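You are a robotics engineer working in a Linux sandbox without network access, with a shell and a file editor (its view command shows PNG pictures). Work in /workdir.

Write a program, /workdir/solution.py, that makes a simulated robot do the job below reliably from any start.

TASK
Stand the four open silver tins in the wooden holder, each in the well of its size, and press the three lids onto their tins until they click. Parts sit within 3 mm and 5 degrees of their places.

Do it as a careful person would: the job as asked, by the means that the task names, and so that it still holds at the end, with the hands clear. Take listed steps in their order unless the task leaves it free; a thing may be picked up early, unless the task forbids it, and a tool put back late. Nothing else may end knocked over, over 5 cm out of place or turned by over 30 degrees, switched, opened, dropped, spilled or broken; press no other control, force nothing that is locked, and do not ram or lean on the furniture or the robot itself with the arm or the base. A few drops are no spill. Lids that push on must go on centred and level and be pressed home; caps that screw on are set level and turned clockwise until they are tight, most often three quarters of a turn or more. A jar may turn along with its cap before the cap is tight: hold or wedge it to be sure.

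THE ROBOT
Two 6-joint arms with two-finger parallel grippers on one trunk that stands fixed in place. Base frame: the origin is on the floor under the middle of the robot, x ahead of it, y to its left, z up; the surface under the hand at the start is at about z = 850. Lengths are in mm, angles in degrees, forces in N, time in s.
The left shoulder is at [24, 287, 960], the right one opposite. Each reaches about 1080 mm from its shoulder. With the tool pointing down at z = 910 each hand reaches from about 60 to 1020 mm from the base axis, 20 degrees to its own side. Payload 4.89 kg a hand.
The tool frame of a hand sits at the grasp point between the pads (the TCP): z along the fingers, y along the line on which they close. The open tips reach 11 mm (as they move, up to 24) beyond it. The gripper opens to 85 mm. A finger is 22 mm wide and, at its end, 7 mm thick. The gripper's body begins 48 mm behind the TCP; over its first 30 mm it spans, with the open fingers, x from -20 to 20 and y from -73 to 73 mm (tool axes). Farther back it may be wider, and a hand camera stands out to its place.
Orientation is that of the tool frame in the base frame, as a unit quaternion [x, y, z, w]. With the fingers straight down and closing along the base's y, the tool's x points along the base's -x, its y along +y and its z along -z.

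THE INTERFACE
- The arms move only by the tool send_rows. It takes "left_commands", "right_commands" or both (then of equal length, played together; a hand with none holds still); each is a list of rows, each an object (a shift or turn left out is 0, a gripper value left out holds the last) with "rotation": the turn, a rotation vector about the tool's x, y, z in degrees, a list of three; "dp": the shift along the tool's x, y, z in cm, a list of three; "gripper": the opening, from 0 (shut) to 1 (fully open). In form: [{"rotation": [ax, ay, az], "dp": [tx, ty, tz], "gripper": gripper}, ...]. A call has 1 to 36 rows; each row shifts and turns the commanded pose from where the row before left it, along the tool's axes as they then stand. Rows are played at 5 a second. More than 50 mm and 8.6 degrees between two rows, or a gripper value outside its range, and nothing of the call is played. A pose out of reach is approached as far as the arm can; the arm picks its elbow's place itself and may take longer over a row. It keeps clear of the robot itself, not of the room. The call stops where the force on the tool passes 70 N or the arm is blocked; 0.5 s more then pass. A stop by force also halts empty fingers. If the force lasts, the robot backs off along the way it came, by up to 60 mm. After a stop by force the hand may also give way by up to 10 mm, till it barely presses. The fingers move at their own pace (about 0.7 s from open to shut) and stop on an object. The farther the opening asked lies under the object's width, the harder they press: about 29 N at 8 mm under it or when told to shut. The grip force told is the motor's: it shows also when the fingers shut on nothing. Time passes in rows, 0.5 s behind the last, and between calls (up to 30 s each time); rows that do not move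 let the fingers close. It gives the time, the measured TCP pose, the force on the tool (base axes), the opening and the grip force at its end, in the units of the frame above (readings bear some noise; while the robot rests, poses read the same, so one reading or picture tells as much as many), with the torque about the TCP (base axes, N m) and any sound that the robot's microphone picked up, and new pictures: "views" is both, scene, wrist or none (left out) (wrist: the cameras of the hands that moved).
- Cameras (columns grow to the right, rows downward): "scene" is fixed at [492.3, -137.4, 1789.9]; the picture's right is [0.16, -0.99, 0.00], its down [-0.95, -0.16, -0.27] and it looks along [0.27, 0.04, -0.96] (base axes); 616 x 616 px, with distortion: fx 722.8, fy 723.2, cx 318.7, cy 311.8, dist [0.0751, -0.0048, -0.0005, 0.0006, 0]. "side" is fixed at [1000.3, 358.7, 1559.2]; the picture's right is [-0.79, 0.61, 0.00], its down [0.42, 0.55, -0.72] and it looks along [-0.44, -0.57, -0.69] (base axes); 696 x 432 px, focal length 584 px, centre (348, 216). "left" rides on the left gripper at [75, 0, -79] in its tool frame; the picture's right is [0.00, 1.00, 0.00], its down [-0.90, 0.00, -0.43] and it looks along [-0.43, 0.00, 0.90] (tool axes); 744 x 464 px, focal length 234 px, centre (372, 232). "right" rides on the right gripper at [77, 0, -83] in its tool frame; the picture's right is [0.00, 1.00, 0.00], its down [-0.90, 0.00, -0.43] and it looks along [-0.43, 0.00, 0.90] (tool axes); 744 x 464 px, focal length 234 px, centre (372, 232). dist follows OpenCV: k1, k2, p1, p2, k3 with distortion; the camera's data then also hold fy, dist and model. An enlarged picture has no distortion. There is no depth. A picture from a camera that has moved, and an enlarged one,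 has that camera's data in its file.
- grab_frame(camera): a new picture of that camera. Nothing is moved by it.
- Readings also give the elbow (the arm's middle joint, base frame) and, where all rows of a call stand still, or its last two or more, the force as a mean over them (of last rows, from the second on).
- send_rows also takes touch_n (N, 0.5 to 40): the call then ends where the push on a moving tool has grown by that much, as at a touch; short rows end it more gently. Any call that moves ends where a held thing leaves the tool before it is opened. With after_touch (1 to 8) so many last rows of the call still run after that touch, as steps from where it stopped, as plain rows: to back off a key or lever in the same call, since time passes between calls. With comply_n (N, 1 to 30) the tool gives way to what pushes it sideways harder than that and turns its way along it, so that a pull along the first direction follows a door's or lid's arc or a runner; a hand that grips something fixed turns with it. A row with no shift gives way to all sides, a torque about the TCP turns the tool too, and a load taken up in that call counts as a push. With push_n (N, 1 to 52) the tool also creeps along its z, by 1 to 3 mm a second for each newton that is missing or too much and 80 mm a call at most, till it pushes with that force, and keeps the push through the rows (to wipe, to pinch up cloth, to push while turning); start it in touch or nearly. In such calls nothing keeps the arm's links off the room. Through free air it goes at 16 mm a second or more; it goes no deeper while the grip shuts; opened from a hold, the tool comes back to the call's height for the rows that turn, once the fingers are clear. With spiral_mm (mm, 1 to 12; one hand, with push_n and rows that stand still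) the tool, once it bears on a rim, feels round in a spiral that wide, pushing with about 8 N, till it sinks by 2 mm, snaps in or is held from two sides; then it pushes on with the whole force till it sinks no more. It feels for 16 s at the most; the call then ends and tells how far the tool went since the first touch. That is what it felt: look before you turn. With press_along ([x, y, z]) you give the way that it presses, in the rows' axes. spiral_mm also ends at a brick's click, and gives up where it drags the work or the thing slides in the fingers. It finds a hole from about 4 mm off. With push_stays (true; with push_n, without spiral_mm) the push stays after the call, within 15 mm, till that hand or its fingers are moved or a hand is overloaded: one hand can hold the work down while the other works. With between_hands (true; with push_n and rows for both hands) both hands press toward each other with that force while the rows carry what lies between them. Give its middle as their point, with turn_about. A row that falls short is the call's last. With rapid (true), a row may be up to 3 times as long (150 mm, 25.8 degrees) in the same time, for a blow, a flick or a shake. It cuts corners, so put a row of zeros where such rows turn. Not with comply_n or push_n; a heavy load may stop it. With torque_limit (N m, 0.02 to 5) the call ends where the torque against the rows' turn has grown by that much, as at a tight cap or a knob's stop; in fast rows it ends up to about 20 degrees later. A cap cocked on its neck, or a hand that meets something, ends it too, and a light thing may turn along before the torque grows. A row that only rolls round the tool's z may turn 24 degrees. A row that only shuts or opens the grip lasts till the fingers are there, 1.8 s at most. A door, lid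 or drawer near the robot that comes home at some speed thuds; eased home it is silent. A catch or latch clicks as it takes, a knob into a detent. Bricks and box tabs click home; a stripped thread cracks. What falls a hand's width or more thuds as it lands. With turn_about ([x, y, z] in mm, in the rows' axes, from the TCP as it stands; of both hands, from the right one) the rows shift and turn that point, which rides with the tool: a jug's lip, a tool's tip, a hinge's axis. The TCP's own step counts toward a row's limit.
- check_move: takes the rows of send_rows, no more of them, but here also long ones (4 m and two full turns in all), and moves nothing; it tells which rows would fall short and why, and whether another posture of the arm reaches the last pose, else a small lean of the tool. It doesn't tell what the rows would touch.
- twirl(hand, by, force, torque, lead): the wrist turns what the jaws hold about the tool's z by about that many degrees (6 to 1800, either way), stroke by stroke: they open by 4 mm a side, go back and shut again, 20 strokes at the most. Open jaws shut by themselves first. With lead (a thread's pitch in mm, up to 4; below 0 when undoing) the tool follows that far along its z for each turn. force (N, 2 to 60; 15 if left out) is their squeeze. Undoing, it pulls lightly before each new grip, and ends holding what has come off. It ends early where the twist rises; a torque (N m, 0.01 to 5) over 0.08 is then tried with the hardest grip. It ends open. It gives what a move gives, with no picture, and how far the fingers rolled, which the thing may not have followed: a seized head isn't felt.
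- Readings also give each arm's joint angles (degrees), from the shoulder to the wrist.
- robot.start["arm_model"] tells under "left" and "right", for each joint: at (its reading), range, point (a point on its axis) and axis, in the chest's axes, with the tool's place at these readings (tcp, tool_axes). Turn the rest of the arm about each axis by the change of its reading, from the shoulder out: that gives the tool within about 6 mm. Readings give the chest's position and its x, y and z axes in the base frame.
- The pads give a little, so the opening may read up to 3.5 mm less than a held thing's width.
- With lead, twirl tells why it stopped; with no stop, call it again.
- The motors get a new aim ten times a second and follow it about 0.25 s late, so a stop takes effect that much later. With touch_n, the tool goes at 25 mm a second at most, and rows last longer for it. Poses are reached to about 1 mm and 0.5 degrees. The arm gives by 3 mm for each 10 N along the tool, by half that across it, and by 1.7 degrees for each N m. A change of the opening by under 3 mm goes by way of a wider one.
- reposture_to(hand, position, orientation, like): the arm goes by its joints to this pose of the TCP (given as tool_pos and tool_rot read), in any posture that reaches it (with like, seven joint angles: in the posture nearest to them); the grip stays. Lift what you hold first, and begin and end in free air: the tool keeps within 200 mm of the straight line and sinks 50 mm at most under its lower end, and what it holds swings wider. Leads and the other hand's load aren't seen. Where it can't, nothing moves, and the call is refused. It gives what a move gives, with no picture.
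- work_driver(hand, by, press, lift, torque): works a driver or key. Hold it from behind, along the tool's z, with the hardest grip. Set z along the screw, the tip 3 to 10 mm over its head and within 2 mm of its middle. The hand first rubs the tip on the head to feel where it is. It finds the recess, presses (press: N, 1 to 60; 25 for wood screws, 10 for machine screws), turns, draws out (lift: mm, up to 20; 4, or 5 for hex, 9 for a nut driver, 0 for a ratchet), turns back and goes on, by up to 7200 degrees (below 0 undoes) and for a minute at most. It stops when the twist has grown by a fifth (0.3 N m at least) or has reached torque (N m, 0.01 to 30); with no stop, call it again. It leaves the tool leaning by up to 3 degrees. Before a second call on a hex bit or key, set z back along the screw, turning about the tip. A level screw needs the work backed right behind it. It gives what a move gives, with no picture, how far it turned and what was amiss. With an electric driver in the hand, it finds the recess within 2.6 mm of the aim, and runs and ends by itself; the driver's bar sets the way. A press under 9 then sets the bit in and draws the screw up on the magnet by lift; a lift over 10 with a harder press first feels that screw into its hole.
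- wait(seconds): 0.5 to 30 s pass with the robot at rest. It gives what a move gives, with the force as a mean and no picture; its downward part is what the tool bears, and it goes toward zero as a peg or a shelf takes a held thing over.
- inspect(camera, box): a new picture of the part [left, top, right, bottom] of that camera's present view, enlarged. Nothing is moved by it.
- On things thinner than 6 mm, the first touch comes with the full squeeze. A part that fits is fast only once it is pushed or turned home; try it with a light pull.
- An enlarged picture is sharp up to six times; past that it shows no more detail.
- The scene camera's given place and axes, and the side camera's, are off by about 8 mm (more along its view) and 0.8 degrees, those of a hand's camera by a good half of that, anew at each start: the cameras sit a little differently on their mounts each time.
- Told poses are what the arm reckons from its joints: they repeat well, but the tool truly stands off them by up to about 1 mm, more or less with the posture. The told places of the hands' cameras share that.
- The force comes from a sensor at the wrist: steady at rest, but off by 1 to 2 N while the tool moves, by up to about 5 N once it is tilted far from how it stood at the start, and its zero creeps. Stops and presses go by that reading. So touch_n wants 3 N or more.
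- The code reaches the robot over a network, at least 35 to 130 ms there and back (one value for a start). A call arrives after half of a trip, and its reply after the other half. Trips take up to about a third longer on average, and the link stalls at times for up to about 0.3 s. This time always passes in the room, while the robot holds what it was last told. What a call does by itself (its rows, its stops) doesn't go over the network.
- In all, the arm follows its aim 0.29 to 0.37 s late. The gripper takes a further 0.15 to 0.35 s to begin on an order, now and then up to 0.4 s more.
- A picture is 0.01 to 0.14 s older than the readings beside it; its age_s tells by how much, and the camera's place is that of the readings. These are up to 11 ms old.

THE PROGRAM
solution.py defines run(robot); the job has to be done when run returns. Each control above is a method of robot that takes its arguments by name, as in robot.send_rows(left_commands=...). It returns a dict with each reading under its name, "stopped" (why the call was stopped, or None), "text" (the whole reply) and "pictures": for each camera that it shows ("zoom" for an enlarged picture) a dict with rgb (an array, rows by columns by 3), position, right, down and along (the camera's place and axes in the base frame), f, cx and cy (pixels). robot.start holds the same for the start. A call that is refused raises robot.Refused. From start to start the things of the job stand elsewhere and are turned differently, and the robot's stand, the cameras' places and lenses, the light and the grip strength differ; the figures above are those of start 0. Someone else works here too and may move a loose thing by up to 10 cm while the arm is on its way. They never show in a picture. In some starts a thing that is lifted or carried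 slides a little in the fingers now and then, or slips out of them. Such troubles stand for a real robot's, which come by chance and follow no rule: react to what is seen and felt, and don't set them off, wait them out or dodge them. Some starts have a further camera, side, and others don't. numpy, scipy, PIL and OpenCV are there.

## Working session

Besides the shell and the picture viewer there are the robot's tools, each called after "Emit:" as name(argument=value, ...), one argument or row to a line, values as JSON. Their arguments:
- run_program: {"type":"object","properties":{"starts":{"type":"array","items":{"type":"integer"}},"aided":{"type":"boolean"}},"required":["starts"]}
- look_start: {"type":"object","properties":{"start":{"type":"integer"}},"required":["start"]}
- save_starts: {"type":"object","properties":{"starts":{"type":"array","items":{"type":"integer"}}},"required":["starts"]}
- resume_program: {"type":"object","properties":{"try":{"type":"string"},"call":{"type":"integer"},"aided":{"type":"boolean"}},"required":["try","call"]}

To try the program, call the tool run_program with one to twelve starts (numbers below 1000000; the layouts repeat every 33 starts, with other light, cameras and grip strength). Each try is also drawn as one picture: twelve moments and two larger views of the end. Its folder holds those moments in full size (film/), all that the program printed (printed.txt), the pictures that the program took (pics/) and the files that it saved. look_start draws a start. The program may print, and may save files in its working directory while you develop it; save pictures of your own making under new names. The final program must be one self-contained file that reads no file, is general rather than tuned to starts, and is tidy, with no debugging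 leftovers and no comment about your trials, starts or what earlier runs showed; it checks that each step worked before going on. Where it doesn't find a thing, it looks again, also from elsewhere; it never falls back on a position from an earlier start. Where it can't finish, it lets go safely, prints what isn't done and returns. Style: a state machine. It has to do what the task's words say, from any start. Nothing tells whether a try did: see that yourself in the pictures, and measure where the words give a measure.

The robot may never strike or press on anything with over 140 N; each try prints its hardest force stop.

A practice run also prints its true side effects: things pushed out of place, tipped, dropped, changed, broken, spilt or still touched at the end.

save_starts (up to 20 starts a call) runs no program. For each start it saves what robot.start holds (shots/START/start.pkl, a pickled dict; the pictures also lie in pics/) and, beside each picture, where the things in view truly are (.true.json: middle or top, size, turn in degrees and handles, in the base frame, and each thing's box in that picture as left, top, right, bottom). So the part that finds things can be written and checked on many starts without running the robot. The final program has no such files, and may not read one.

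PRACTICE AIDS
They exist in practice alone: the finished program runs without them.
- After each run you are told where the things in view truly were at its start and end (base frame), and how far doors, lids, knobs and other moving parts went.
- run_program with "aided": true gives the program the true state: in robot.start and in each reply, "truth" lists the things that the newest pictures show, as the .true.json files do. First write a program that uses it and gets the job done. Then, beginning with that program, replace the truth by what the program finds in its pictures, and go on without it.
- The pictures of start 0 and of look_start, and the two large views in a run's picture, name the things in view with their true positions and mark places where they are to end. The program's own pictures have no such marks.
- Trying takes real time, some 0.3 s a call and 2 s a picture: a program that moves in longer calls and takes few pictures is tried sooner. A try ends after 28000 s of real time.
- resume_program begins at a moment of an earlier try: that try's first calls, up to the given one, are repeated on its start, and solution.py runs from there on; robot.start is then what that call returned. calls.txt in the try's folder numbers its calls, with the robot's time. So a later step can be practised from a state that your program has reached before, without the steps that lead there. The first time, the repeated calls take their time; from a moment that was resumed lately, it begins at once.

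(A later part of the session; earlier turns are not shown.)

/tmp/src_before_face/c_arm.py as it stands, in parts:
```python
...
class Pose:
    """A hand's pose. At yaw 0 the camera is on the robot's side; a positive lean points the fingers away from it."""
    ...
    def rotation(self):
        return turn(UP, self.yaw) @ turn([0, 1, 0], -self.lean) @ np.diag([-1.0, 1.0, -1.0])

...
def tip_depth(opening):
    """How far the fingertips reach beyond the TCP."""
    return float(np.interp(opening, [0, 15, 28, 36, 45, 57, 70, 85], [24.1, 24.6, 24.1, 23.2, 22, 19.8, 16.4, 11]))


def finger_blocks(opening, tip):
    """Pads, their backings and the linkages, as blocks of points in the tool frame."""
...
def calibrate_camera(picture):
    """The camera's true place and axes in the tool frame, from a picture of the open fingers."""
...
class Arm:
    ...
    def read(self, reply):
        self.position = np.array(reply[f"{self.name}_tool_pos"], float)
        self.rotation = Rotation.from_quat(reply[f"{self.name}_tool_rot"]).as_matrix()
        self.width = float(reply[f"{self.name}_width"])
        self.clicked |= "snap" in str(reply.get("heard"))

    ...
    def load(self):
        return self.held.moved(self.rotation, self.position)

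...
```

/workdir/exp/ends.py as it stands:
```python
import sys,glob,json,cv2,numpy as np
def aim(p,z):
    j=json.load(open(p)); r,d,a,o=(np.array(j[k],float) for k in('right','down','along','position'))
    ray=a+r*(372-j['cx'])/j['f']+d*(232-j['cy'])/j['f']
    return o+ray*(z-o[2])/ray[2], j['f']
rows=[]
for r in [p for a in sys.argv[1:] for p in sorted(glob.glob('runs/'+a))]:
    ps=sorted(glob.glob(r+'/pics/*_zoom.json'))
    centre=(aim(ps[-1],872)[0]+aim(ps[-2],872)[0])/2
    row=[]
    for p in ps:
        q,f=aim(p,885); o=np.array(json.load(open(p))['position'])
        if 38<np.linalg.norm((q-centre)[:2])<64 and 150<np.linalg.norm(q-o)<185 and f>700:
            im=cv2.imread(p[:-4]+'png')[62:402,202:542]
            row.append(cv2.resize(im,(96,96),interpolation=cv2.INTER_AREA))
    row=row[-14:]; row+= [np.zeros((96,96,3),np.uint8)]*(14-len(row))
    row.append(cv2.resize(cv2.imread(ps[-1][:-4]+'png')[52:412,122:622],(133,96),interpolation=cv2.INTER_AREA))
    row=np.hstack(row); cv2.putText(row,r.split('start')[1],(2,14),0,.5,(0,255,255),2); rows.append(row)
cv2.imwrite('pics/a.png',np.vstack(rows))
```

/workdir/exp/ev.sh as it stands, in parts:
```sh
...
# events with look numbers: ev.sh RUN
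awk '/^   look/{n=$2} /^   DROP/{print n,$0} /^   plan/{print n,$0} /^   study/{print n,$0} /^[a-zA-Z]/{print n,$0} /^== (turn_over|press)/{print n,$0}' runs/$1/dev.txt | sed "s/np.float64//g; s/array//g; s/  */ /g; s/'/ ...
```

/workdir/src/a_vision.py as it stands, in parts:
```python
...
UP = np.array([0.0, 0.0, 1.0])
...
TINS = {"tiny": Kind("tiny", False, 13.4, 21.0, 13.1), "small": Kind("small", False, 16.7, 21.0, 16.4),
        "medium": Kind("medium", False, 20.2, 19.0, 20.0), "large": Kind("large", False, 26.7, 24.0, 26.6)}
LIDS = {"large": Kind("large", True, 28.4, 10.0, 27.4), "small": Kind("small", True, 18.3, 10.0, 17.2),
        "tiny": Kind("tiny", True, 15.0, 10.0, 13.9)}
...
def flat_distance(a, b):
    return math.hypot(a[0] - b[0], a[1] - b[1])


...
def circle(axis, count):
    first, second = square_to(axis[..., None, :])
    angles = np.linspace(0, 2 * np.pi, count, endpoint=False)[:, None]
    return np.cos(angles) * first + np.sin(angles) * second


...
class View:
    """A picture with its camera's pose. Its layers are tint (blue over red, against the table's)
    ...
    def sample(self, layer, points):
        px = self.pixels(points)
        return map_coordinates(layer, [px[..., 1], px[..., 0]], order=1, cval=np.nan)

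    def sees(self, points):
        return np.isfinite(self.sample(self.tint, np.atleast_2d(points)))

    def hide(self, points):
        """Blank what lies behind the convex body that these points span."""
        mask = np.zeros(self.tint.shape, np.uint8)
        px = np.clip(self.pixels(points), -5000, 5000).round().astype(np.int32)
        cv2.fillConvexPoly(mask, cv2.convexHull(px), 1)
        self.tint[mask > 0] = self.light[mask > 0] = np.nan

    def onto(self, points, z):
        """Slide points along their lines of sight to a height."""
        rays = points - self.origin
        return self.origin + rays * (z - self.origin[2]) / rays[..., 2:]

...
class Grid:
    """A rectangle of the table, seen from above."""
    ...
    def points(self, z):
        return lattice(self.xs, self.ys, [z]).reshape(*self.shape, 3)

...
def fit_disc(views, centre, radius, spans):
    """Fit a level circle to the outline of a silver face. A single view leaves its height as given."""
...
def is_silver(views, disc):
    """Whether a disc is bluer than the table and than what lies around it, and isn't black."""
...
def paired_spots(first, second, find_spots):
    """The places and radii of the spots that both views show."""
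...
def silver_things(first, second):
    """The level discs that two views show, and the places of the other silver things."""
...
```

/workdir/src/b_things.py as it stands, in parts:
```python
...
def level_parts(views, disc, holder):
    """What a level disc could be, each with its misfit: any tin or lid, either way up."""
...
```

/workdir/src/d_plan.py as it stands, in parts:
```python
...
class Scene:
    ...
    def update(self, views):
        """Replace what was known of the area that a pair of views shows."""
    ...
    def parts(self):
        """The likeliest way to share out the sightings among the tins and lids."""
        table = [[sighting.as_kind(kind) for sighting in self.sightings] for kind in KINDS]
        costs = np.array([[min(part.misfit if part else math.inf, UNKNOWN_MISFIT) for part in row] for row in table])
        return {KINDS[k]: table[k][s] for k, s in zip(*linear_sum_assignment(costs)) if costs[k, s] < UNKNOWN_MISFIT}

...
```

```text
truly, at the start (base frame, mm): tiny silver tin middle [669.0, -64.0, 863.0], turned -89.0 degrees; small silver tin middle [867.0, -19.0, 873.0], turned -93.0 degrees; silver disc tin middle [783.0, -28.0, 871.0], turned -93.0 degrees; large silver tin middle [849.0, -146.0, 874.0], turned 146.0 degrees; tiny silver lid middle [690.0, 95.0, 855.0], turned -90.0 degrees; small silver lid middle [692.0, 147.0, 855.0], turned 172.0 degrees; large silver lid middle [675.0, 240.0, 855.0], turned 106.0 degrees; glass bowl middle [736.0, -232.0, 890.0], turned -93.0 degrees; small binder clip lever middle [739.0, -242.0, 879.0], turned to -0.0 degrees (shut 0.0, open 160.0); small binder clip jaw middle [735.0, -237.0, 874.0], turned to -0.0 degrees (shut 0.0, open 38.0); small binder clip middle [734.0,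 -237.0, 872.0], turned -112.0 degrees; small binder clip lever middle [739.0, -242.0, 876.0], turned to -0.0 degrees (shut 0.0, open 160.0); small binder clip jaw middle [755.0, -247.0, 879.0], turned to -0.0 degrees (shut 0.0, open 38.0); small binder clip middle [755.0, -246.0, 877.0], turned 74.0 degrees; pick-up magnet middle [690.0, 320.0, 872.0], turned -90.0 degrees; kitchen scale tare button middle [714.0, 395.0, 869.0], slid to -0.0 (shut 0.0, open 2.0)
truly, at the end (base frame, mm): tiny silver tin middle [790.0, 231.0, 874.0], turned -19.0 degrees; small silver tin middle [790.0, 159.0, 874.0], turned -86.0 degrees; silver disc tin middle [861.0, 231.0, 873.0], turned -73.0 degrees; large silver tin middle [862.0, 159.0, 876.0], turned 131.0 degrees; tiny silver lid middle [790.0, 231.0, 881.0], turned -50.0 degrees; small silver lid middle [790.0, 159.0, 881.0], turned -128.0 degrees; large silver lid middle [862.0, 159.0, 884.0], turned 67.0 degrees; pick-up magnet middle [690.0, 320.0, 872.0], turned -90.0 degrees; kitchen scale tare button middle [714.0, 395.0, 869.0], slid to -0.0 (shut 0.0, open 2.0); foam screen wiper middle [730.0, -570.0, 865.0]; cell tester test button middle [740.0, 594.0, 876.0], slid to -0.0 (shut 0.0, open 5.0); glass bowl middle [736.0, -232.0, 890.0], turned -93.0 degrees; small binder clip lever middle [739.0, -242.0, 879.0], turned to -0.0 degrees (shut 0.0, open 160.0); small binder clip lever middle [739.0, -242.0, 876.0], turned to -0.0 degrees (shut 0.0, open 160.0); cell tester middle [719.0, 625.0, 862.0], turned -90.0 degrees; small binder clip jaw middle [735.0, -237.0, 874.0], turned to -0.0 degrees (shut 0.0, open 38.0)
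truly, parts that move: small binder clip lever turns from 0 (shut) to 160 (open) degrees: -0 at the start, -0 to -0 on the way, -0 at the end; small binder clip jaw turns from 0 (shut) to 38 (open) degrees: -0 at the start, -0 to -0 on the way, -0 at the end; small binder clip lever turns from 0 (shut) to 160 (open) degrees: -0 at the start, -0 to -0 on the way, -0 at the end; small binder clip jaw turns from 0 (shut) to 38 (open) degrees: -0 at the start, -0 to -0 on the way, -0 at the end; kitchen scale tare button slides from 0 (shut) to 2 (open) mm: -0 at the start, -0 to -0 on the way, -0 at the end; small binder clip jaw turns from 0 (shut) to 38 (open) degrees: -0 at the start, -0 to -0 on the way, -0 at the end; cell tester test button slides from 0 (shut) to 5 (open) mm: -0 at the start, -0 to -0 on the way, -0 at the end; bend of the ribbon cable turns from -80 (shut) to 80 (open) degrees: 0 at the start, 0 to 0 on the way, 0 at the end
pick (large tin): the large tin isn't where it was expected
All four tins stand in their wells, and the lids are on.

start 152: the program ran to its end; ended at 359 s after 212 calls; force stops 0; side effects: none; picture: runs/029_start152/film.png
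truly, at the start (base frame, mm): tiny silver tin middle [749.0, -204.0, 873.0], turned 163.0 degrees; small silver tin middle [908.0, -141.0, 873.0], turned -28.0 degrees; silver disc tin middle [826.0, -126.0, 871.0], turned -91.0 degrees; large silver tin middle [894.0, -220.0, 874.0], turned -143.0 degrees; tiny silver lid middle [732.0, -4.0, 855.0], turned -87.0 degrees; small silver lid middle [732.0, 62.0, 855.0], turned -162.0 degrees; large silver lid middle [755.0, 147.0, 855.0], turned -85.0 degrees; pick-up magnet middle [740.0, 220.0, 872.0], turned -90.0 degrees; kitchen scale tare button middle [764.0, 295.0, 869.0], slid to -0.0 (shut 0.0, open 2.0); glass bowl middle [784.0, -331.0, 890.0], turned -91.0 degrees; small binder clip jaw middle [783.0, -336.0, 874.0], turned to -0.0 degrees (shut 0.0, open 38.0); small binder clip lever middle [787.0, -341.0, 879.0], turned to -0.0 degrees (shut 0.0, open 160.0); small binder clip middle [782.0, -336.0, 872.0], turned -110.0 degrees; small binder clip jaw middle [803.0, -345.0, 879.0], turned to -0.0 degrees (shut 0.0, open 38.0)
truly, at the end (base frame, mm): tiny silver tin middle [840.0, 131.0, 874.0], turned -177.0 degrees; small silver tin middle [840.0, 58.0, 874.0], turned -17.0 degrees; silver disc tin middle [911.0, 130.0, 873.0], turned -71.0 degrees; large silver tin middle [912.0, 59.0, 876.0], turned -93.0 degrees; tiny silver lid middle [840.0, 131.0, 881.0], turned -57.0 degrees; small silver lid middle [840.0, 58.0, 881.0], turned 168.0 degrees; large silver lid middle [912.0, 59.0, 884.0], turned -75.0 degrees; glass bowl middle [784.0, -331.0, 890.0], turned -91.0 degrees; cell tester middle [769.0, 525.0, 862.0], turned -90.0 degrees; kitchen scale tare button middle [764.0, 295.0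, 869.0], slid to -0.0 (shut 0.0, open 2.0); small binder clip lever middle [787.0, -341.0, 879.0], turned to -0.0 degrees (shut 0.0, open 160.0); small binder clip jaw middle [783.0, -336.0, 874.0], turned to -0.0 degrees (shut 0.0, open 38.0); small binder clip middle [782.0, -336.0, 872.0], turned -110.0 degrees; cell tester test button middle [790.0, 494.0, 876.0], slid to -0.0 (shut 0.0, open 5.0); pick-up magnet middle [740.0, 220.0, 872.0], turned -90.0 degrees; small binder clip jaw middle [803.0, -345.0, 879.0], turned to -0.0 degrees (shut 0.0, open 38.0)
truly, parts that move: kitchen scale tare button slides from 0 (shut) to 2 (open) mm: -0 at the start, -0 to -0 on the way, -0 at the end; small binder clip jaw turns from 0 (shut) to 38 (open) degrees: -0 at the start, -0 to -0 on the way, -0 at the end; small binder clip lever turns from 0 (shut) to 160 (open) degrees: -0 at the start, -0 to -0 on the way, -0 at the end; small binder clip jaw turns from 0 (shut) to 38 (open) degrees: -0 at the start, -0 to -0 on the way, -0 at the end; small binder clip jaw turns from 0 (shut) to 38 (open) degrees: -0 at the start, -0 to -0 on the way, -0 at the end; cell tester test button slides from 0 (shut) to 5 (open) mm: -0 at the start, -0 to -0 on the way, -0 at the end; bend of the ribbon cable turns from -80 (shut) to 80 (open) degrees: 0 at the start, 0 to 0 on the way, 0 at the end; small binder clip lever turns from 0 (shut) to 160 (open) degrees: -0 at the start, -0 to -0 on the way, -0 at the end
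All four tins stand in their wells, and the lids are on.

start 153: the program ran to its end; ended at 451 s after 255 calls; force stops 0; side effects: none; picture: runs/029_start153/film.png
truly, at the start (base frame, mm): tiny silver tin middle [740.0, -37.0, 873.0], turned 55.0 degrees; small silver tin middle [882.0, -57.0, 873.0], turned -95.0 degrees; silver disc tin middle [802.0, -30.0, 871.0], turned -78.0 degrees; large silver tin middle [839.0, -154.0, 874.0], turned -95.0 degrees; tiny silver lid middle [740.0, 45.0, 855.0], turned -90.0 degrees; small silver lid middle [757.0, 119.0, 855.0], turned -8.0 degrees; large silver lid middle [752.0, 194.0, 855.0], turned -79.0 degrees; glass bowl middle [743.0, -265.0, 890.0], turned -95.0 degrees; small binder clip lever middle [746.0, -275.0, 879.0], turned to -0.0 degrees (shut 0.0, open 160.0); small binder clip jaw middle [742.0, -270.0, 874.0], turned to -0.0 degrees (shut 0.0, open 38.0); small binder clip lever middle [746.0, -275.0, 876.0], turned to -0.0 degrees (shut 0.0, open 160.0); small binder clip middle [742.0, -270.0, 872.0], turned -114.0 degrees; small binder clip jaw middle [762.0, -280.0, 879.0], turned to -0.0 degrees (shut 0.0, open 38.0); small binder clip middle [762.0, -280.0, 877.0], turned 72.0 degrees; pick-up magnet middle [740.0, 270.0, 872.0], turned -90.0 degrees; kitchen scale tare button middle [764.0, 345.0, 869.0], slid to -0.0 (shut 0.0, open 2.0)
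truly, at the end (base frame, mm): tiny silver tin middle [841.0, 187.0, 874.0], turned 69.0 degrees; small silver tin middle [834.0, 114.0, 874.0], turned -90.0 degrees; silver disc tin middle [912.0, 181.0, 873.0], turned -36.0 degrees; large silver tin middle [907.0, 108.0, 876.0], turned -99.0 degrees; tiny silver lid middle [841.0, 187.0, 881.0], turned -20.0 degrees; small silver lid middle [834.0, 114.0, 881.0], turned -48.0 degrees; large silver lid middle [907.0, 108.0, 884.0], turned -70.0 degrees; glass bowl middle [743.0, -265.0, 890.0], turned -95.0 degrees; kitchen scale tare button middle [764.0, 345.0, 869.0], slid to -0.0 (shut 0.0, open 2.0); small binder clip lever middle [746.0, -275.0, 879.0], turned to -0.0 degrees (shut 0.0, open 160.0); pick-up magnet middle [740.0, 270.0, 872.0], turned -90.0 degrees; small binder clip lever middle [746.0, -275.0, 876.0], turned to -0.0 degrees (shut 0.0, open 160.0); small binder clip jaw middle [742.0, -270.0, 874.0], turned to -0.0 degrees (shut 0.0, open 38.0); small binder clip middle [742.0, -270.0, 872.0], turned -114.0 degrees; small binder clip jaw middle [762.0, -280.0, 879.0], turned to -0.0 degrees (shut 0.0, open 38.0); small binder clip middle [762.0, -280.0, 877.0], turned 72.0 degrees
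truly, parts that move: small binder clip lever turns from 0 (shut) to 160 (open) degrees: -0 at the start, -0 to -0 on the way, -0 at the end; small binder clip jaw turns from 0 (shut) to 38 (open) degrees: -0 at the start, -0 to -0 on the way, -0 at the end; small binder clip lever turns from 0 (shut) to 160 (open) degrees: -0 at the start, -0 to -0 on the way, -0 at the end; small binder clip jaw turns from 0 (shut) to 38 (open) degrees: -0 at the start, -0 to -0 on the way, -0 at the end; kitchen scale tare button slides from 0 (shut) to 2 (open) mm: -0 at the start, -0 to -0 on the way, -0 at the end; small binder clip lever turns from 0 (shut) to 160 (open) degrees: -0 at the start, -0 to -0 on the way, -0 at the end; blue binder clip jaw turns from 0 (shut) to 38 (open) degrees: -0 at the start, -0 to -0 on the way, -0 at the end; large binder clip jaw turns from 0 (shut) to 38 (open) degrees: -0 at the start, -0 to -0 on the way, -0 at the end
seat (medium tin): it doesn't go into its well
All four tins stand in their wells, and the lids are on.

start 154: the program ran to its end; ended at 519 s after 278 calls; force stops 0; side effects: none; picture: runs/029_start154/film.png
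truly, at the start (base frame, mm): tiny silver tin middle [757.0, -220.0, 873.0], turned 1.0 degrees; small silver tin middle [857.0, -163.0, 873.0], turned -92.0 degrees; silver disc tin middle [774.0, -173.0, 871.0], turned -92.0 degrees; large silver tin middle [819.0, -262.0, 874.0], turned -92.0 degrees; tiny silver lid middle [684.0, -50.0, 855.0], turned -78.0 degrees; small silver lid middle [670.0, 39.0, 855.0], turned 80.0 degrees; large silver lid middle [695.0, 105.0, 855.0], turned -90.0 degrees; pick-up magnet middle [690.0, 170.0, 872.0], turned -90.0 degrees; kitchen scale tare button middle [714.0, 245.0, 869.0], slid to -0.0 (shut 0.0, open 2.0); kitchen scale middle [800.0, 300.0, 859.0], turned -90.0 degrees; glass bowl middle [729.0, -378.0, 890.0], turned -92.0 degrees; wooden disc holder middle [825.0, 45.0, 861.0], turned -90.0 degrees; small binder clip lever middle [732.0, -388.0, 879.0], turned to -0.0 degrees (shut 0.0, open 160.0); small binder clip jaw middle [728.0, -383.0, 874.0], turned to -0.0 degrees (shut 0.0, open 38.0); cell tester test button middle [740.0, 444.0, 876.0], slid to -0.0 (shut 0.0, open 5.0); small binder clip middle [728.0, -383.0, 872.0], turned -111.0 degrees
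truly, at the end (base frame, mm): tiny silver tin middle [790.0, 81.0, 874.0], turned -28.0 degrees; small silver tin middle [791.0, 9.0, 874.0], turned -81.0 degrees; silver disc tin middle [861.0, 83.0, 873.0], turned -71.0 degrees; large silver tin middle [862.0, 10.0, 876.0], turned -82.0 degrees; tiny silver lid middle [790.0, 81.0, 881.0], turned -58.0 degrees; small silver lid middle [791.0, 9.0, 881.0], turned 101.0 degrees; large silver lid middle [862.0, 10.0, 884.0], turned -120.0 degrees; glass bowl middle [729.0, -378.0, 890.0], turned -92.0 degrees; small binder clip lever middle [732.0, -388.0, 879.0], turned to -0.0 degrees (shut 0.0, open 160.0); small binder clip jaw middle [728.0, -383.0, 874.0], turned to -0.0 degrees (shut 0.0, open 38.0); small binder clip middle [728.0, -383.0, 872.0], turned -111.0 degrees; small binder clip lever middle [732.0, -388.0, 876.0], turned to -0.0 degrees (shut 0.0, open 160.0); cell tester middle [719.0, 475.0, 862.0], turned -90.0 degrees; cell tester test button middle [740.0, 444.0, 876.0], slid to -0.0 (shut 0.0, open 5.0); small binder clip jaw middle [748.0, -392.0, 879.0], turned to -0.0 degrees (shut 0.0, open 38.0); small binder clip middle [749.0, -392.0, 877.0], turned 75.0 degrees
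truly, parts that move: kitchen scale tare button slides from 0 (shut) to 2 (open) mm: -0 at the start, -0 to -0 on the way, -0 at the end; small binder clip lever turns from 0 (shut) to 160 (open) degrees: -0 at the start, -0 to -0 on the way, -0 at the end; small binder clip jaw turns from 0 (shut) to 38 (open) degrees: -0 at the start, -0 to -0 on the way, -0 at the end; cell tester test button slides from 0 (shut) to 5 (open) mm: -0 at the start, -0 to -0 on the way, -0 at the end; small binder clip jaw turns from 0 (shut) to 38 (open) degrees: -0 at the start, -0 to -0 on the way, -0 at the end; small binder clip lever turns from 0 (shut) to 160 (open) degrees: -0 at the start, -0 to -0 on the way, -0 at the end; small binder clip lever turns from 0 (shut) to 160 (open) degrees: -0 at the start, -0 to -0 on the way, -0 at the end; small binder clip jaw turns from 0 (shut) to 38 (open) degrees: -0 at the start, -0 to -0 on the way, -0 at the end
search (small tin): it can't be found
All four tins stand in their wells, and the lids are on.

start 155: the program ran to its end; ended at 340 s after 209 calls; force stops 0; side effects: none; picture: runs/029_start155/film.png
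truly, at the start (base frame, mm): tiny silver tin middle [742.0, -218.0, 873.0], turned -120.0 degrees; small silver tin middle [870.0, -115.0, 873.0], turned -90.0 degrees; silver disc tin middle [756.0, -141.0, 871.0], turned 53.0 degrees; large silver tin middle [858.0, -256.0, 874.0], turned -11.0 degrees; tiny silver lid middle [690.0, -5.0, 855.0], turned -90.0 degrees; small silver lid middle [705.0, 58.0, 855.0], turned -129.0 degrees; large silver lid middle [681.0, 135.0, 855.0], turned -105.0 degrees; pick-up magnet middle [690.0, 220.0, 872.0], turned -90.0 degrees; kitchen scale tare button middle [714.0, 295.0, 869.0], slid to -0.0 (shut 0.0, open 2.0); kitchen scale middle [800.0, 350.0, 859.0], turned -90.0 degrees; wooden disc holder middle [825.0, 95.0, 861.0], turned -90.0 degrees; glass bowl middle [749.0, -334.0, 890.0], turned -90.0 degrees; small binder clip jaw middle [748.0, -339.0, 874.0], turned to -0.0 degrees (shut 0.0, open 38.0); small binder clip lever middle [752.0, -344.0, 879.0], turned to -0.0 degrees (shut 0.0, open 160.0); small binder clip middle [748.0, -339.0, 872.0], turned -109.0 degrees; small binder clip jaw middle [769.0, -348.0, 879.0], turned to -0.0 degrees (shut 0.0, open 38.0)
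truly, at the end (base frame, mm): tiny silver tin middle [790.0, 130.0, 874.0], turned -100.0 degrees; small silver tin middle [790.0, 58.0, 874.0], turned -79.0 degrees; silver disc tin middle [861.0, 130.0, 873.0], turned 83.0 degrees; large silver tin middle [862.0, 59.0, 876.0], turned 39.0 degrees; tiny silver lid middle [790.0, 130.0, 881.0], turned -80.0 degrees; small silver lid middle [790.0, 58.0, 881.0], turned -138.0 degrees; large silver lid middle [862.0, 59.0, 884.0], turned 175.0 degrees; cell tester test button middle [740.0, 494.0, 876.0], slid to -0.0 (shut 0.0, open 5.0); cell tester middle [719.0, 525.0, 862.0], turned -90.0 degrees; kitchen scale tare button middle [714.0, 295.0, 869.0], slid to -0.0 (shut 0.0, open 2.0); glass bowl middle [749.0, -334.0, 890.0], turned -90.0 degrees; small binder clip lever middle [752.0, -344.0, 879.0], turned to -0.0 degrees (shut 0.0, open 160.0); small binder clip jaw middle [748.0, -339.0, 874.0], turned to -0.0 degrees (shut 0.0, open 38.0); small binder clip middle [748.0, -339.0, 872.0], turned -109.0 degrees; pick-up magnet middle [690.0, 220.0, 872.0], turned -90.0 degrees; small binder clip jaw middle [769.0, -348.0, 879.0], turned to -0.0 degrees (shut 0.0, open 38.0)
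truly, parts that move: kitchen scale tare button slides from 0 (shut) to 2 (open) mm: -0 at the start, -0 to -0 on the way, -0 at the end; small binder clip jaw turns from 0 (shut) to 38 (open) degrees: -0 at the start, -0 to -0 on the way, -0 at the end; small binder clip lever turns from 0 (shut) to 160 (open) degrees: -0 at the start, -0 to -0 on the way, -0 at the end; small binder clip jaw turns from 0 (shut) to 38 (open) degrees: -0 at the start, -0 to -0 on the way, -0 at the end; cell tester test button slides from 0 (shut) to 5 (open) mm: -0 at the start, -0 to -0 on the way, -0 at the end; small binder clip jaw turns from 0 (shut) to 38 (open) degrees: -0 at the start, -0 to -0 on the way, -0 at the end; bend of the ribbon cable turns from -80 (shut) to 80 (open) degrees: 0 at the start, 0 to 0 on the way, 0 at the end; small binder clip lever turns from 0 (shut) to 160 (open) degrees: -0 at the start, -0 to -0 on the way, -0 at the end
All four tins stand in their wells, and the lids are on.
```

```bash
cd /workdir
python3 exp/ends.py '029_*' && cp pics/a.png pics/b.png && python3 - <<'E'
import cv2,numpy as np,glob,json
ps=sorted(glob.glob('runs/029_start154/pics/*_zoom.png'))
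print(len(ps))
for i,p in enumerate(ps[:48]):
    j=json.load(open(p[:-3]+'json')); print(i,p[-12:-9],np.round(j['position']).astype(int).tolist(),round(j['f']),end=' | ')
E
```

```text
87
0 002 [364, -250, 1053] 580 | 1 006 [363, 250, 1054] 580 | 2 010 [709, -158, 1182] 407 | 3 012 [721, -242, 1186] 411 | 4 016 [724, 187, 1185] 398 | 5 019 [705, 104, 1186] 399 | 6 021 [512, 74, 1185] 398 | 7 024 [473, 0, 1187] 399 | 8 028 [677, -186, 1097] 419 | 9 030 [686, -270, 1096] 418 | 10 034 [718, -290, 1022] 1262 | 11 039 [718, -292, 977] 1220 | 12 044 [721, 40, 1024] 1220 | 13 045 [721, 40, 1024] 367 | 14 056 [718, 45, 1035] 1340 | 15 059 [654, -333, 1090] 415 | 16 061 [643, -414, 1091] 419 | 17 064 [776, -137, 1094] 419 | 18 066 [789, -218, 1092] 418 | 19 070 [839, 271, 1081] 402 | 20 073 [831, 187, 1081] 402 | 21 075 [513, 74, 1166] 399 | 22 078 [472, -1, 1166] 399 | 23 082 [709, -159, 1167] 413 | 24 084 [721, -242, 1165] 411 | 25 088 [723, 187, 1166] 398 | 26 090 [705, 106, 1166] 399 | 27 093 [512, 73, 1165] 398 | 28 095 [472, 0, 1166] 399 | 29 099 [567, -284, 1165] 411 | 30 101 [561, -367, 1164] 411 | 31 105 [561, 367, 1165] 398 | 32 107 [566, 283, 1166] 399 | 33 111 [802, -238, 1161] 414 | 34 113 [814, -323, 1162] 413 | 35 116 [834, -73, 1066] 418 | 36 118 [859, -154, 1070] 418 | 37 120 [748, -7, 1138] 411 | 38 122 [784, -84, 1142] 411 | 39 126 [813, 322, 1163] 399 | 40 128 [802, 239, 1160] 399 | 41 131 [801, 285, 1143] 399 | 42 133 [796, 200, 1142] 399 | 43 136 [691, -146, 1096] 419 | 44 139 [705, -227, 1094] 418 | 45 143 [694, -130, 1008] 1007 | 46 148 [694, -128, 963] 961 | 47 152 [771, 96, 1010] 961 | 
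```

View /workdir/pics/b.png

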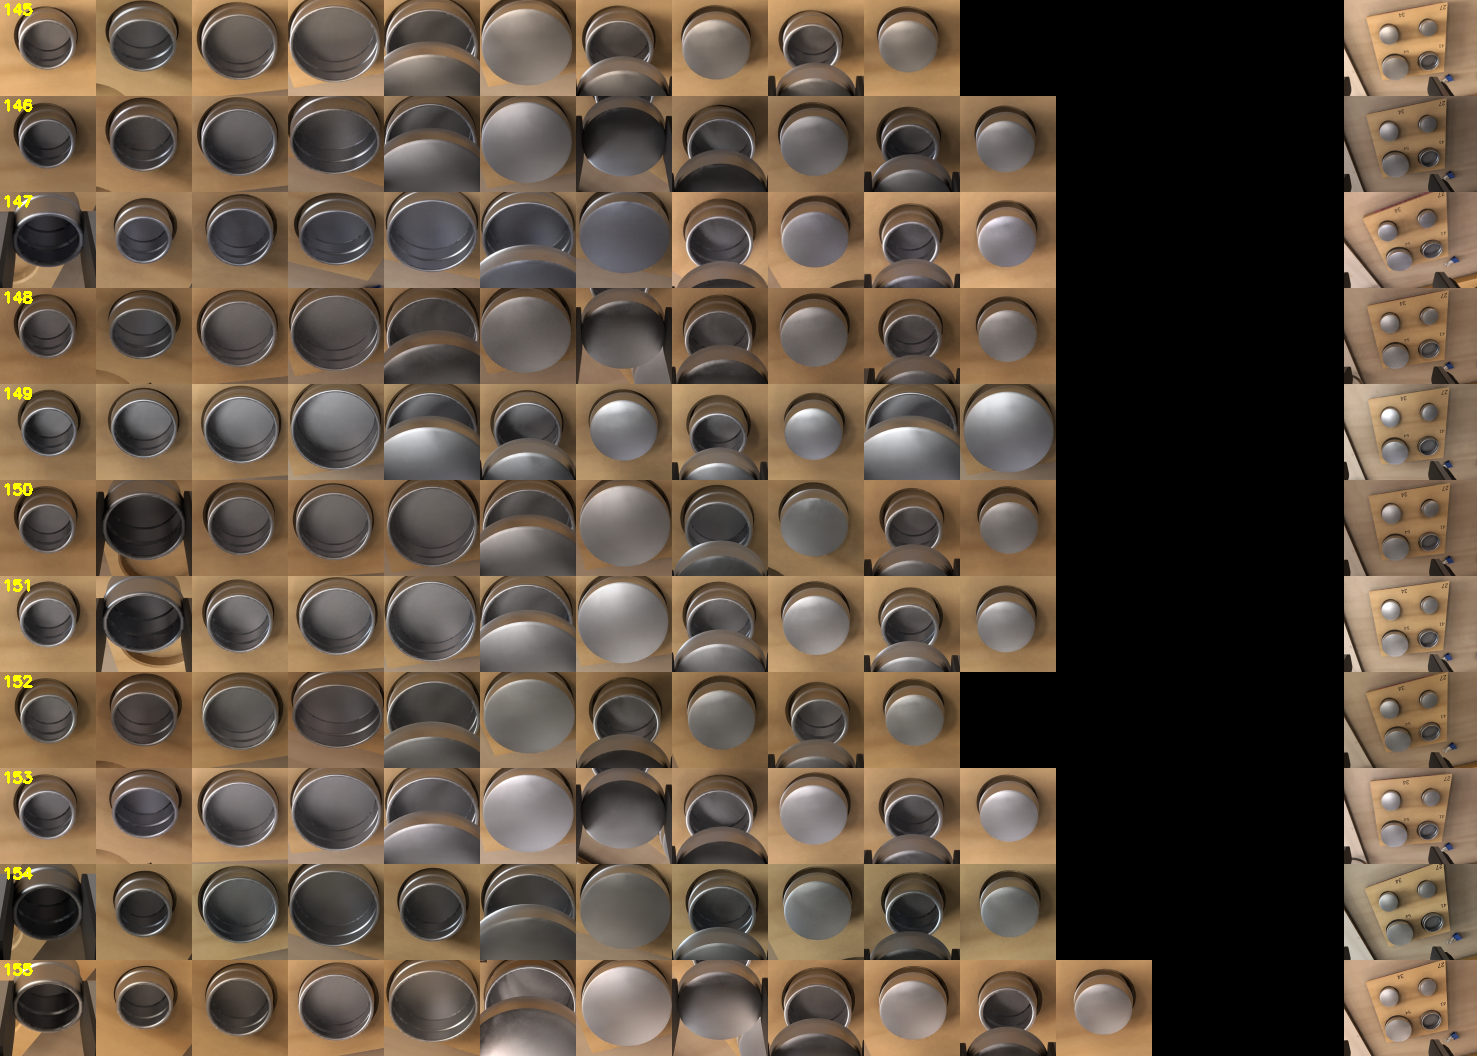

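```bash
cd /workdir && cat > exp/replay.py <<'E'
"""Views of a final-build run, rebuilt from its saved pictures."""
import sys,glob,json,cv2,numpy as np
exec(''.join(open(p).read() for p in sorted(glob.glob('/workdir/src/[a-z]_*.py'))))
np.set_printoptions(precision=1,suppress=True,linewidth=180)
def picture(p):
    j=json.load(open(p[:-3]+'json')); j['rgb']=cv2.imread(p)[...,::-1].copy(); return j
def frame(j): return np.array(j['position']),np.array([j['right'],j['down'],j['along']]).T
class Run:
    def __init__(s,r):
        s.ps=sorted(glob.glob(f'/workdir/runs/{r}/pics/*_zoom.png')); s.cal={}
        for i,(h,side) in enumerate((('right',-1),('left',1))):
            j=picture(s.ps[i]); o,A=frame(j); tool=Pose(np.array([440.,side*250,970.]))
            told=(tool.rotation.T@(o-tool.position),tool.rotation.T@A)
            s.cal[h]=told,calibrate_camera(j)
    def tool(s,i,h):
        (at,ax),_=s.cal[h]; o,A=frame(picture(s.ps[i])); R=A@ax.T; return o-R@at,R
    def view(s,i,h,width=85):
        _,(at,ax,tint)=s.cal[h]; p,R=s.tool(i,h); v=View(picture(s.ps[i]),p+R@at,R@ax,tint)
        for b in finger_blocks(width,tip_depth(width)+.5): v.hide(p+(b*[1.1,1,1])@R.T)
        return v
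E
cat > exp/t154.py <<'E'
from replay import *
r=Run('029_start154'); sc=Scene()
for a,b in ((2,3),(8,9),(15,16),(17,18),(23,24),(33,34),(35,36),(43,44)):
    vs=[r.view(a,'right'),r.view(b,'right')]; sc.update(vs)
    ds,os_=silver_things(*vs)
    print(a,[(d.centre.round().tolist(),round(d.radius,1),round(d.share,2),round(d.coverage,2)) for d in ds if d.centre[1]<-90 and d.centre[0]>730],'oth',[o.round().tolist() for o in os_ if -330<o[1]<-90 and 730<o[0]<960])
    print('    ',[(str(k),p.centre.round().tolist(),round(p.misfit,1)) for k,p in sc.parts().items() if not k.is_lid])
ims=[cv2.resize(cv2.imread(r.ps[i]),(496,309),interpolation=cv2.INTER_AREA) for i in (8,15,17,18,34,44)]
cv2.imwrite('pics/a.png',np.vstack([np.hstack(ims[:3]),np.hstack(ims[3:])]))
E
python3 exp/t154.py 2>&1 | sed 's/np.float64//g; s/\.0\([],]\)/\1/g'
```

```text
2 [([774, -174, 881], (19.9), (0.82), (0.82)), ([757, -221, 883], (13.1), (0.88), (0.88)), ([819, -262, 887], (26.6), (0.91), (0.91))] oth []
     [('tiny tin', [757, -221, 872], (0.0)), ('medium tin', [774, -174, 872], (0.8)), ('large tin', [819, -262, 874], (0.0))]
8 [([774, -174, 880], (19.9), (0.76), (0.76)), ([757, -221, 883], (12.9), (0.85), (0.85)), ([818, -262, 887], (26.4), (0.87), (0.8))] oth [[855, -169, 880], [887, -151, 842]]
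     [('tiny tin', [757, -221, 872], (0.3)), ('medium tin', [773, -174, 872], (3.1)), ('large tin', [819, -262, 874], (0.0))]
15 [([811, -268, 895], (23.5), (0.71), (0.57)), ([774, -174, 872], (20.3), (0.79), (0.41))] oth [[858, -170, 868]]
     [('medium tin', [773, -174, 872], (3.1)), ('large tin', [819, -262, 874], (0.0))]
17 [([774, -174, 882], (19.7), (0.85), (0.85)), ([819, -262, 887], (26.2), (0.98), (0.98))] oth [[948, -279, 881]]
     [('medium tin', [773, -174, 872], (3.1)), ('large tin', [819, -263, 874], (0.7))]
23 [([774, -174, 880], (19.9), (0.79), (0.79)), ([819, -262, 886], (26.6), (0.9), (0.9))] oth []
     [('tiny tin', [790, 79, 874], (6.9)), ('medium tin', [774, -174, 872], (1.8)), ('large tin', [819, -262, 874], (0.0))]
33 [([819, -263, 886], (26.5), (0.9), (0.9)), ([774, -175, 881], (20.0), (0.82), (0.58))] oth [[865, -140, 839]]
     [('tiny tin', [790, 79, 874], (6.9)), ('medium tin', [774, -174, 872], (1.8)), ('large tin', [819, -263, 874], (0.0))]
35 [] oth []
     [('tiny tin', [790, 79, 874], (6.9)), ('medium tin', [774, -174, 872], (1.8)), ('large tin', [819, -263, 874], (0.0))]
43 [([774, -174, 881], (19.7), (0.81), (0.81)), ([819, -262, 886], (26.4), (0.86), (0.86))] oth [[856, -169, 879], [860, -156, 876]]
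     [('tiny tin', [790, 79, 874], (6.9)), ('medium tin', [773, -174, 872], (1.4)), ('large tin', [819, -262, 874], (0.2))]
```

View /workdir/pics/a.png

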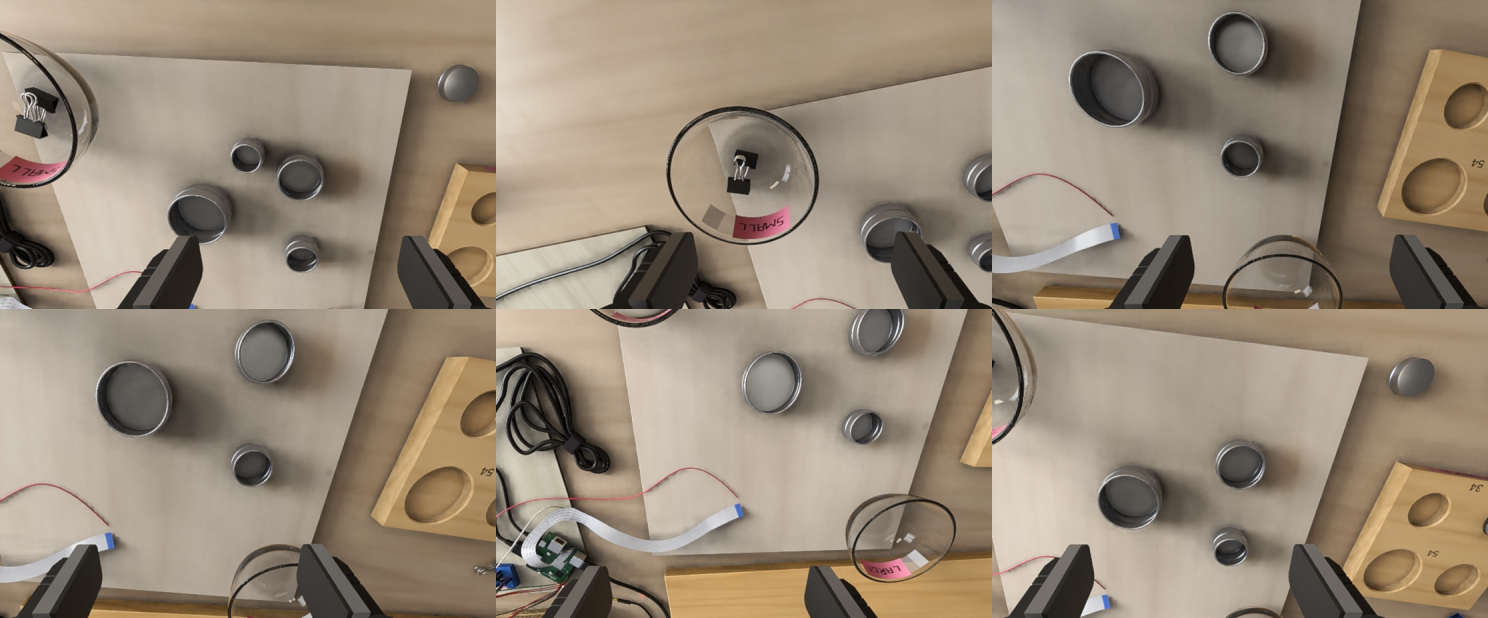

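```bash
cd /workdir && cat > exp/t154b.py <<'E'
from replay import *
r=Run('029_start154'); T=np.array([857,-163,883.]); ims=[]
for a,b in ((2,3),(8,9),(17,18),(23,24),(33,34)):
    vs=[r.view(a,'right'),r.view(b,'right')]
    for f in (round_spots,silver_spots):
        per=[[round(float(s),1) for p,s in f(v) if np.linalg.norm(v.onto(p,883)-T)<15] for v in vs]
        pp=[(p.round(),s) for p,s in paired_spots(*vs,f) if flat_distance(p,T)<20]
        print(a,f.__name__,per,pp,[(lambda d:d and (d.centre.round(),round(d.radius,1),round(d.share,2),is_silver(vs,d)))(fit_disc(vs,p,s+k,(5,2.5,1.5))) for p,s in pp for k in (0,4)])
    d=fit_disc(vs,T,16.4,(5,2.5,1.5)); print('   from truth',d and (d.centre,round(d.radius,1),round(d.share,2),is_silver(vs,d)))
    for v in vs:
        g=Grid(T[:2]-35,T[:2]+35,.5); t=v.sample(v.tint,g.points(883)); l=v.sample(v.light,g.points(883))
        ims.append(np.vstack([np.clip(np.nan_to_num(t)/.5*255,0,255),np.clip(np.exp(np.nan_to_num(l))*1.3,0,255)]).astype(np.uint8))
cv2.imwrite('pics/a.png',np.hstack(ims))
E
python3 exp/t154b.py 2>&1 | sed 's/np.float64//g; s/array//g;s/np.True_/T/g;s/np.False_/F/g'
```

```text
2 round_spots [[17.0], [18.5]] [(([ 855., -164.,  882.]), (17.0))] [(([ 857., -163.,  873.]), (18.0), (0.4), T), (([ 857., -163.,  873.]), (18.0), (0.4), T)]
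2 silver_spots [[], [6.4]] [] []
   from truth (([ 857.6, -164. ,  882.6]), (16.4), (0.59), T)
8 round_spots [[15.5, 15.5], [14.0]] [(([ 856., -166.,  869.]), (15.5))] [(([ 856., -165.,  873.]), (15.8), (0.44), T), (([ 857., -163.,  865.]), (16.2), (0.52), T)]
8 silver_spots [[8.8, 5.6], [8.4]] [(([ 855., -169.,  880.]), 8.787599563598633)] [(([ 851., -170.,  885.]), (10.0), (0.35), T), (([ 862., -162.,  875.]), (15.3), (0.63), T)]
   from truth (([ 857.1, -162.3,  883.6]), (14.4), (0.73), T)
17 round_spots [[18.5], [18.5]] [(([ 856., -165.,  882.]), (18.5))] [(([ 857., -164.,  875.]), (17.4), (0.59), T), (([ 856., -165.,  881.]), (17.7), (0.36), T)]
17 silver_spots [[], [6.0]] [] []
   from truth (([ 857. , -164.1,  884. ]), (16.1), (0.83), T)
23 round_spots [[17.0], [18.5]] [(([ 856., -164.,  881.]), (17.0))] [(([ 858., -162.,  882.]), (15.2), (0.6), T), (([ 858., -162.,  872.]), (18.9), (0.44), T)]
23 silver_spots [[], [6.4, 5.6]] [] []
   from truth (([ 857.9, -162.2,  881.8]), (15.2), (0.6), T)
33 round_spots [[18.5], [17.0]] [(([ 856., -166.,  888.]), (18.5))] [(([ 858., -164.,  883.]), (16.3), (0.67), T), (([ 857., -164.,  883.]), (16.3), (0.69), T)]
33 silver_spots [[5.6], [10.8]] [] []
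   from truth (([ 857.5, -164.2,  883. ]), (16.3), (0.67), T)
```

View /workdir/pics/a.png

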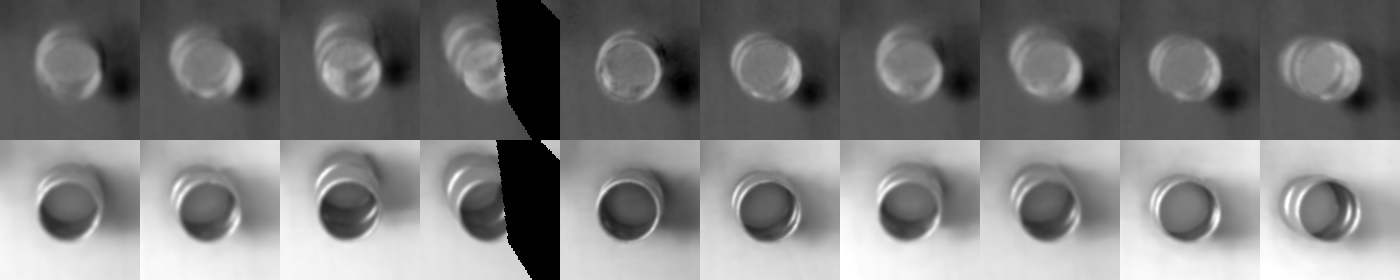

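```bash
cd /workdir && ls shots/1/pics | head -8; python3 -c "
import json;t=json.load(open('shots/1/pics/000_scene.true.json'));print(type(t),(t if isinstance(t,list) else t.get('things') or list(t.items()))[:1])" | cut -c1-400; nproc
cat > exp/recall.py <<'E'
from replay import *
import replay,os,time
from multiprocessing import Pool
cv2.setNumThreads(1)
NAMES={'tiny silver tin':TINS['tiny'],'small silver tin':TINS['small'],'silver disc tin':TINS['medium'],'large silver tin':TINS['large'],'tiny silver lid':LIDS['tiny'],'small silver lid':LIDS['small'],'large silver lid':LIDS['large']}
def truth(s):
    out={}
    for p in glob.glob(f'/workdir/shots/{s%33}/pics/*.true.json'):
        t=json.load(open(p)); t=t if isinstance(t,list) else t['things']
        for x in t:
            if x['name'] in NAMES: out[NAMES[x['name']]]=np.array(x['middle'],float)
    return out
def hand(r,i,name):
    f=json.load(open(r.ps[i][:-3]+'json'))['f']
    def off(h):
        w=json.load(open(f'/workdir/runs/{name}/pics/000_{h}.json'))['f']*744/f; return abs(w-round(w))
    return min(('right','left'),key=off)
def variant(extra):
    def silver_things(first,second):
        discs,others=[],[]
        for find_spots in (round_spots,silver_spots):
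            for point,radius in paired_spots(first,second,find_spots):
                if any(flat_distance(point,d.centre)<d.radius+6 for d in discs): continue
                for group in [[(0,(5.,2.5,1.5)),(4,(5.,2.5,1.5))]]+(extra if find_spots is round_spots else []):
                    disc=max(filter(None,[fit_disc([first,second],point,radius+k,sp) for k,sp in group]),key=lambda f:f.share,default=None)
                    if disc and disc.share>.7: break
                if disc and disc.share>.7 and is_silver([first,second],disc):
                    discs=[o for o in discs if flat_distance(disc.centre,o.centre)>5]+[disc]
                elif find_spots is silver_spots: others.append(point)
        return discs,others
    return silver_things
V={'now':variant([]),'A':variant([[(-2,(2.5,1.5))]]),'B':variant([[(-3,(2.,1.5,1.)),(-1.5,(2.,1.5,1.)),(0,(2.,1.5,1.))]]),'C':variant([[(-3,(1.5,1.,1.)),(-2,(1.5,1.,1.)),(-1,(1.5,1.,1.)),(0,(1.5,1.,1.))]])}
def one(name):
    s=int(name.split('start')[1]); T=truth(s); res=[]
    try: r=Run(name)
    except Exception as e: return []
    for a in (2,4,6,8):
        h='right' if a==2 else 'left' if a==4 else hand(r,a,name) if hand(r,a,name)==hand(r,a+1,name) else None
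        if not h: continue
        vs=[r.view(a,h),r.view(a+1,h)]
        for vn,f in V.items():
            ds,_=f(*vs)
            for k,c in T.items():
                top=c+UP*k.height/2; level=not(k==TINS['tiny'] and s%33 in(0,9,11,12,17,19,26))
                near=[d for d in ds if flat_distance(d.centre,c)<12]
                if not level:
                    if near: res.append((vn,name,a,str(k),'tipped-as-disc'))
                elif all(v.sees(top+circle(UP,8)*(k.radius+4)).all() for v in vs) and min(np.linalg.norm(v.origin-top) for v in vs)<400:
                    good=any(abs(d.radius-k.face_radius)<1.2 and abs(d.centre[2]-top[2])<6 for d in near)
                    res.append((vn,name,a,str(k),'ok' if good else 'wrong' if near else 'miss'))
            for d in ds:
                if all(flat_distance(d.centre,c)>=12 for c in T.values()):
                    m=min(p.misfit for p in level_parts(vs,d,None)); res.append((vn,name,a,str(d.centre.round()),'false-part' if m<12 else 'false'))
    return res
if __name__=='__main__':
    names=[os.path.basename(p) for g in('016','017','025','026','029') for p in sorted(glob.glob(f'/workdir/runs/{g}_*'))]
    with Pool(os.cpu_count()) as P: R=sum(P.map(one,names,1),[])
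    import pickle; pickle.dump(R,open('/workdir/exp/recall.pkl','wb'))
    for vn in V:
        for lab,sel in(('far',lambda a:a<8),('near',lambda a:a==8)): print(vn,lab,dict(Counter(x[4] for x in R if x[0]==vn and sel(x[2]))))
E
time OMP_NUM_THREADS=1 OPENBLAS_NUM_THREADS=1 python3 -W ignore exp/recall.py
```

```text
000_left.json
000_left.png
000_left.true.json
000_right.json
000_right.png
000_right.true.json
000_scene.json
000_scene.png
<class 'dict'> [{'name': 'tiny silver tin', 'centre': [786.0, -108.0, 873.0], 'size': [27.0, 27.0, 21.0], 'yaw': -91.0, 'tilt': 0, 'foot_top_z': [862.0, 883.0], 'box': [264, 402, 282, 420]}]
2multiprocessing.pool.RemoteTraceback: 
"""
Traceback (most recent call last):
  File "/workdir/exp/recall.py", line 34, in one
    s=int(name.split('start')[1]); T=truth(s); res=[]
                                     ~~~~~^^^
  File "/workdir/exp/recall.py", line 11, in truth
    if x['name'] in NAMES: out[NAMES[x['name']]]=np.array(x['middle'],float)
                                                          ~^^^^^^^^^^
KeyError: 'middle'
"""

The above exception was the direct cause of the following exception:

Traceback (most recent call last):
  File "/workdir/exp/recall.py", line 57, in <module>
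    with Pool(os.cpu_count()) as P: R=sum(P.map(one,names,1),[])
                                          ~~~~~^^^^^^^^^^^^^
KeyError: 'middle'

real	0m0.476s
user	0m0.435s
sys	0m0.054s
```

```bash
cd /workdir && sed -i "s/x\['middle'\]/x['centre']/" exp/recall.py && time OMP_NUM_THREADS=1 OPENBLAS_NUM_THREADS=1 python3 -W ignore exp/recall.py 2>&1 | tail -12
```

```text
Still running in the background as job /tmp/bash_jobs.1000/3b5ad3004547 (pid 11466).
```

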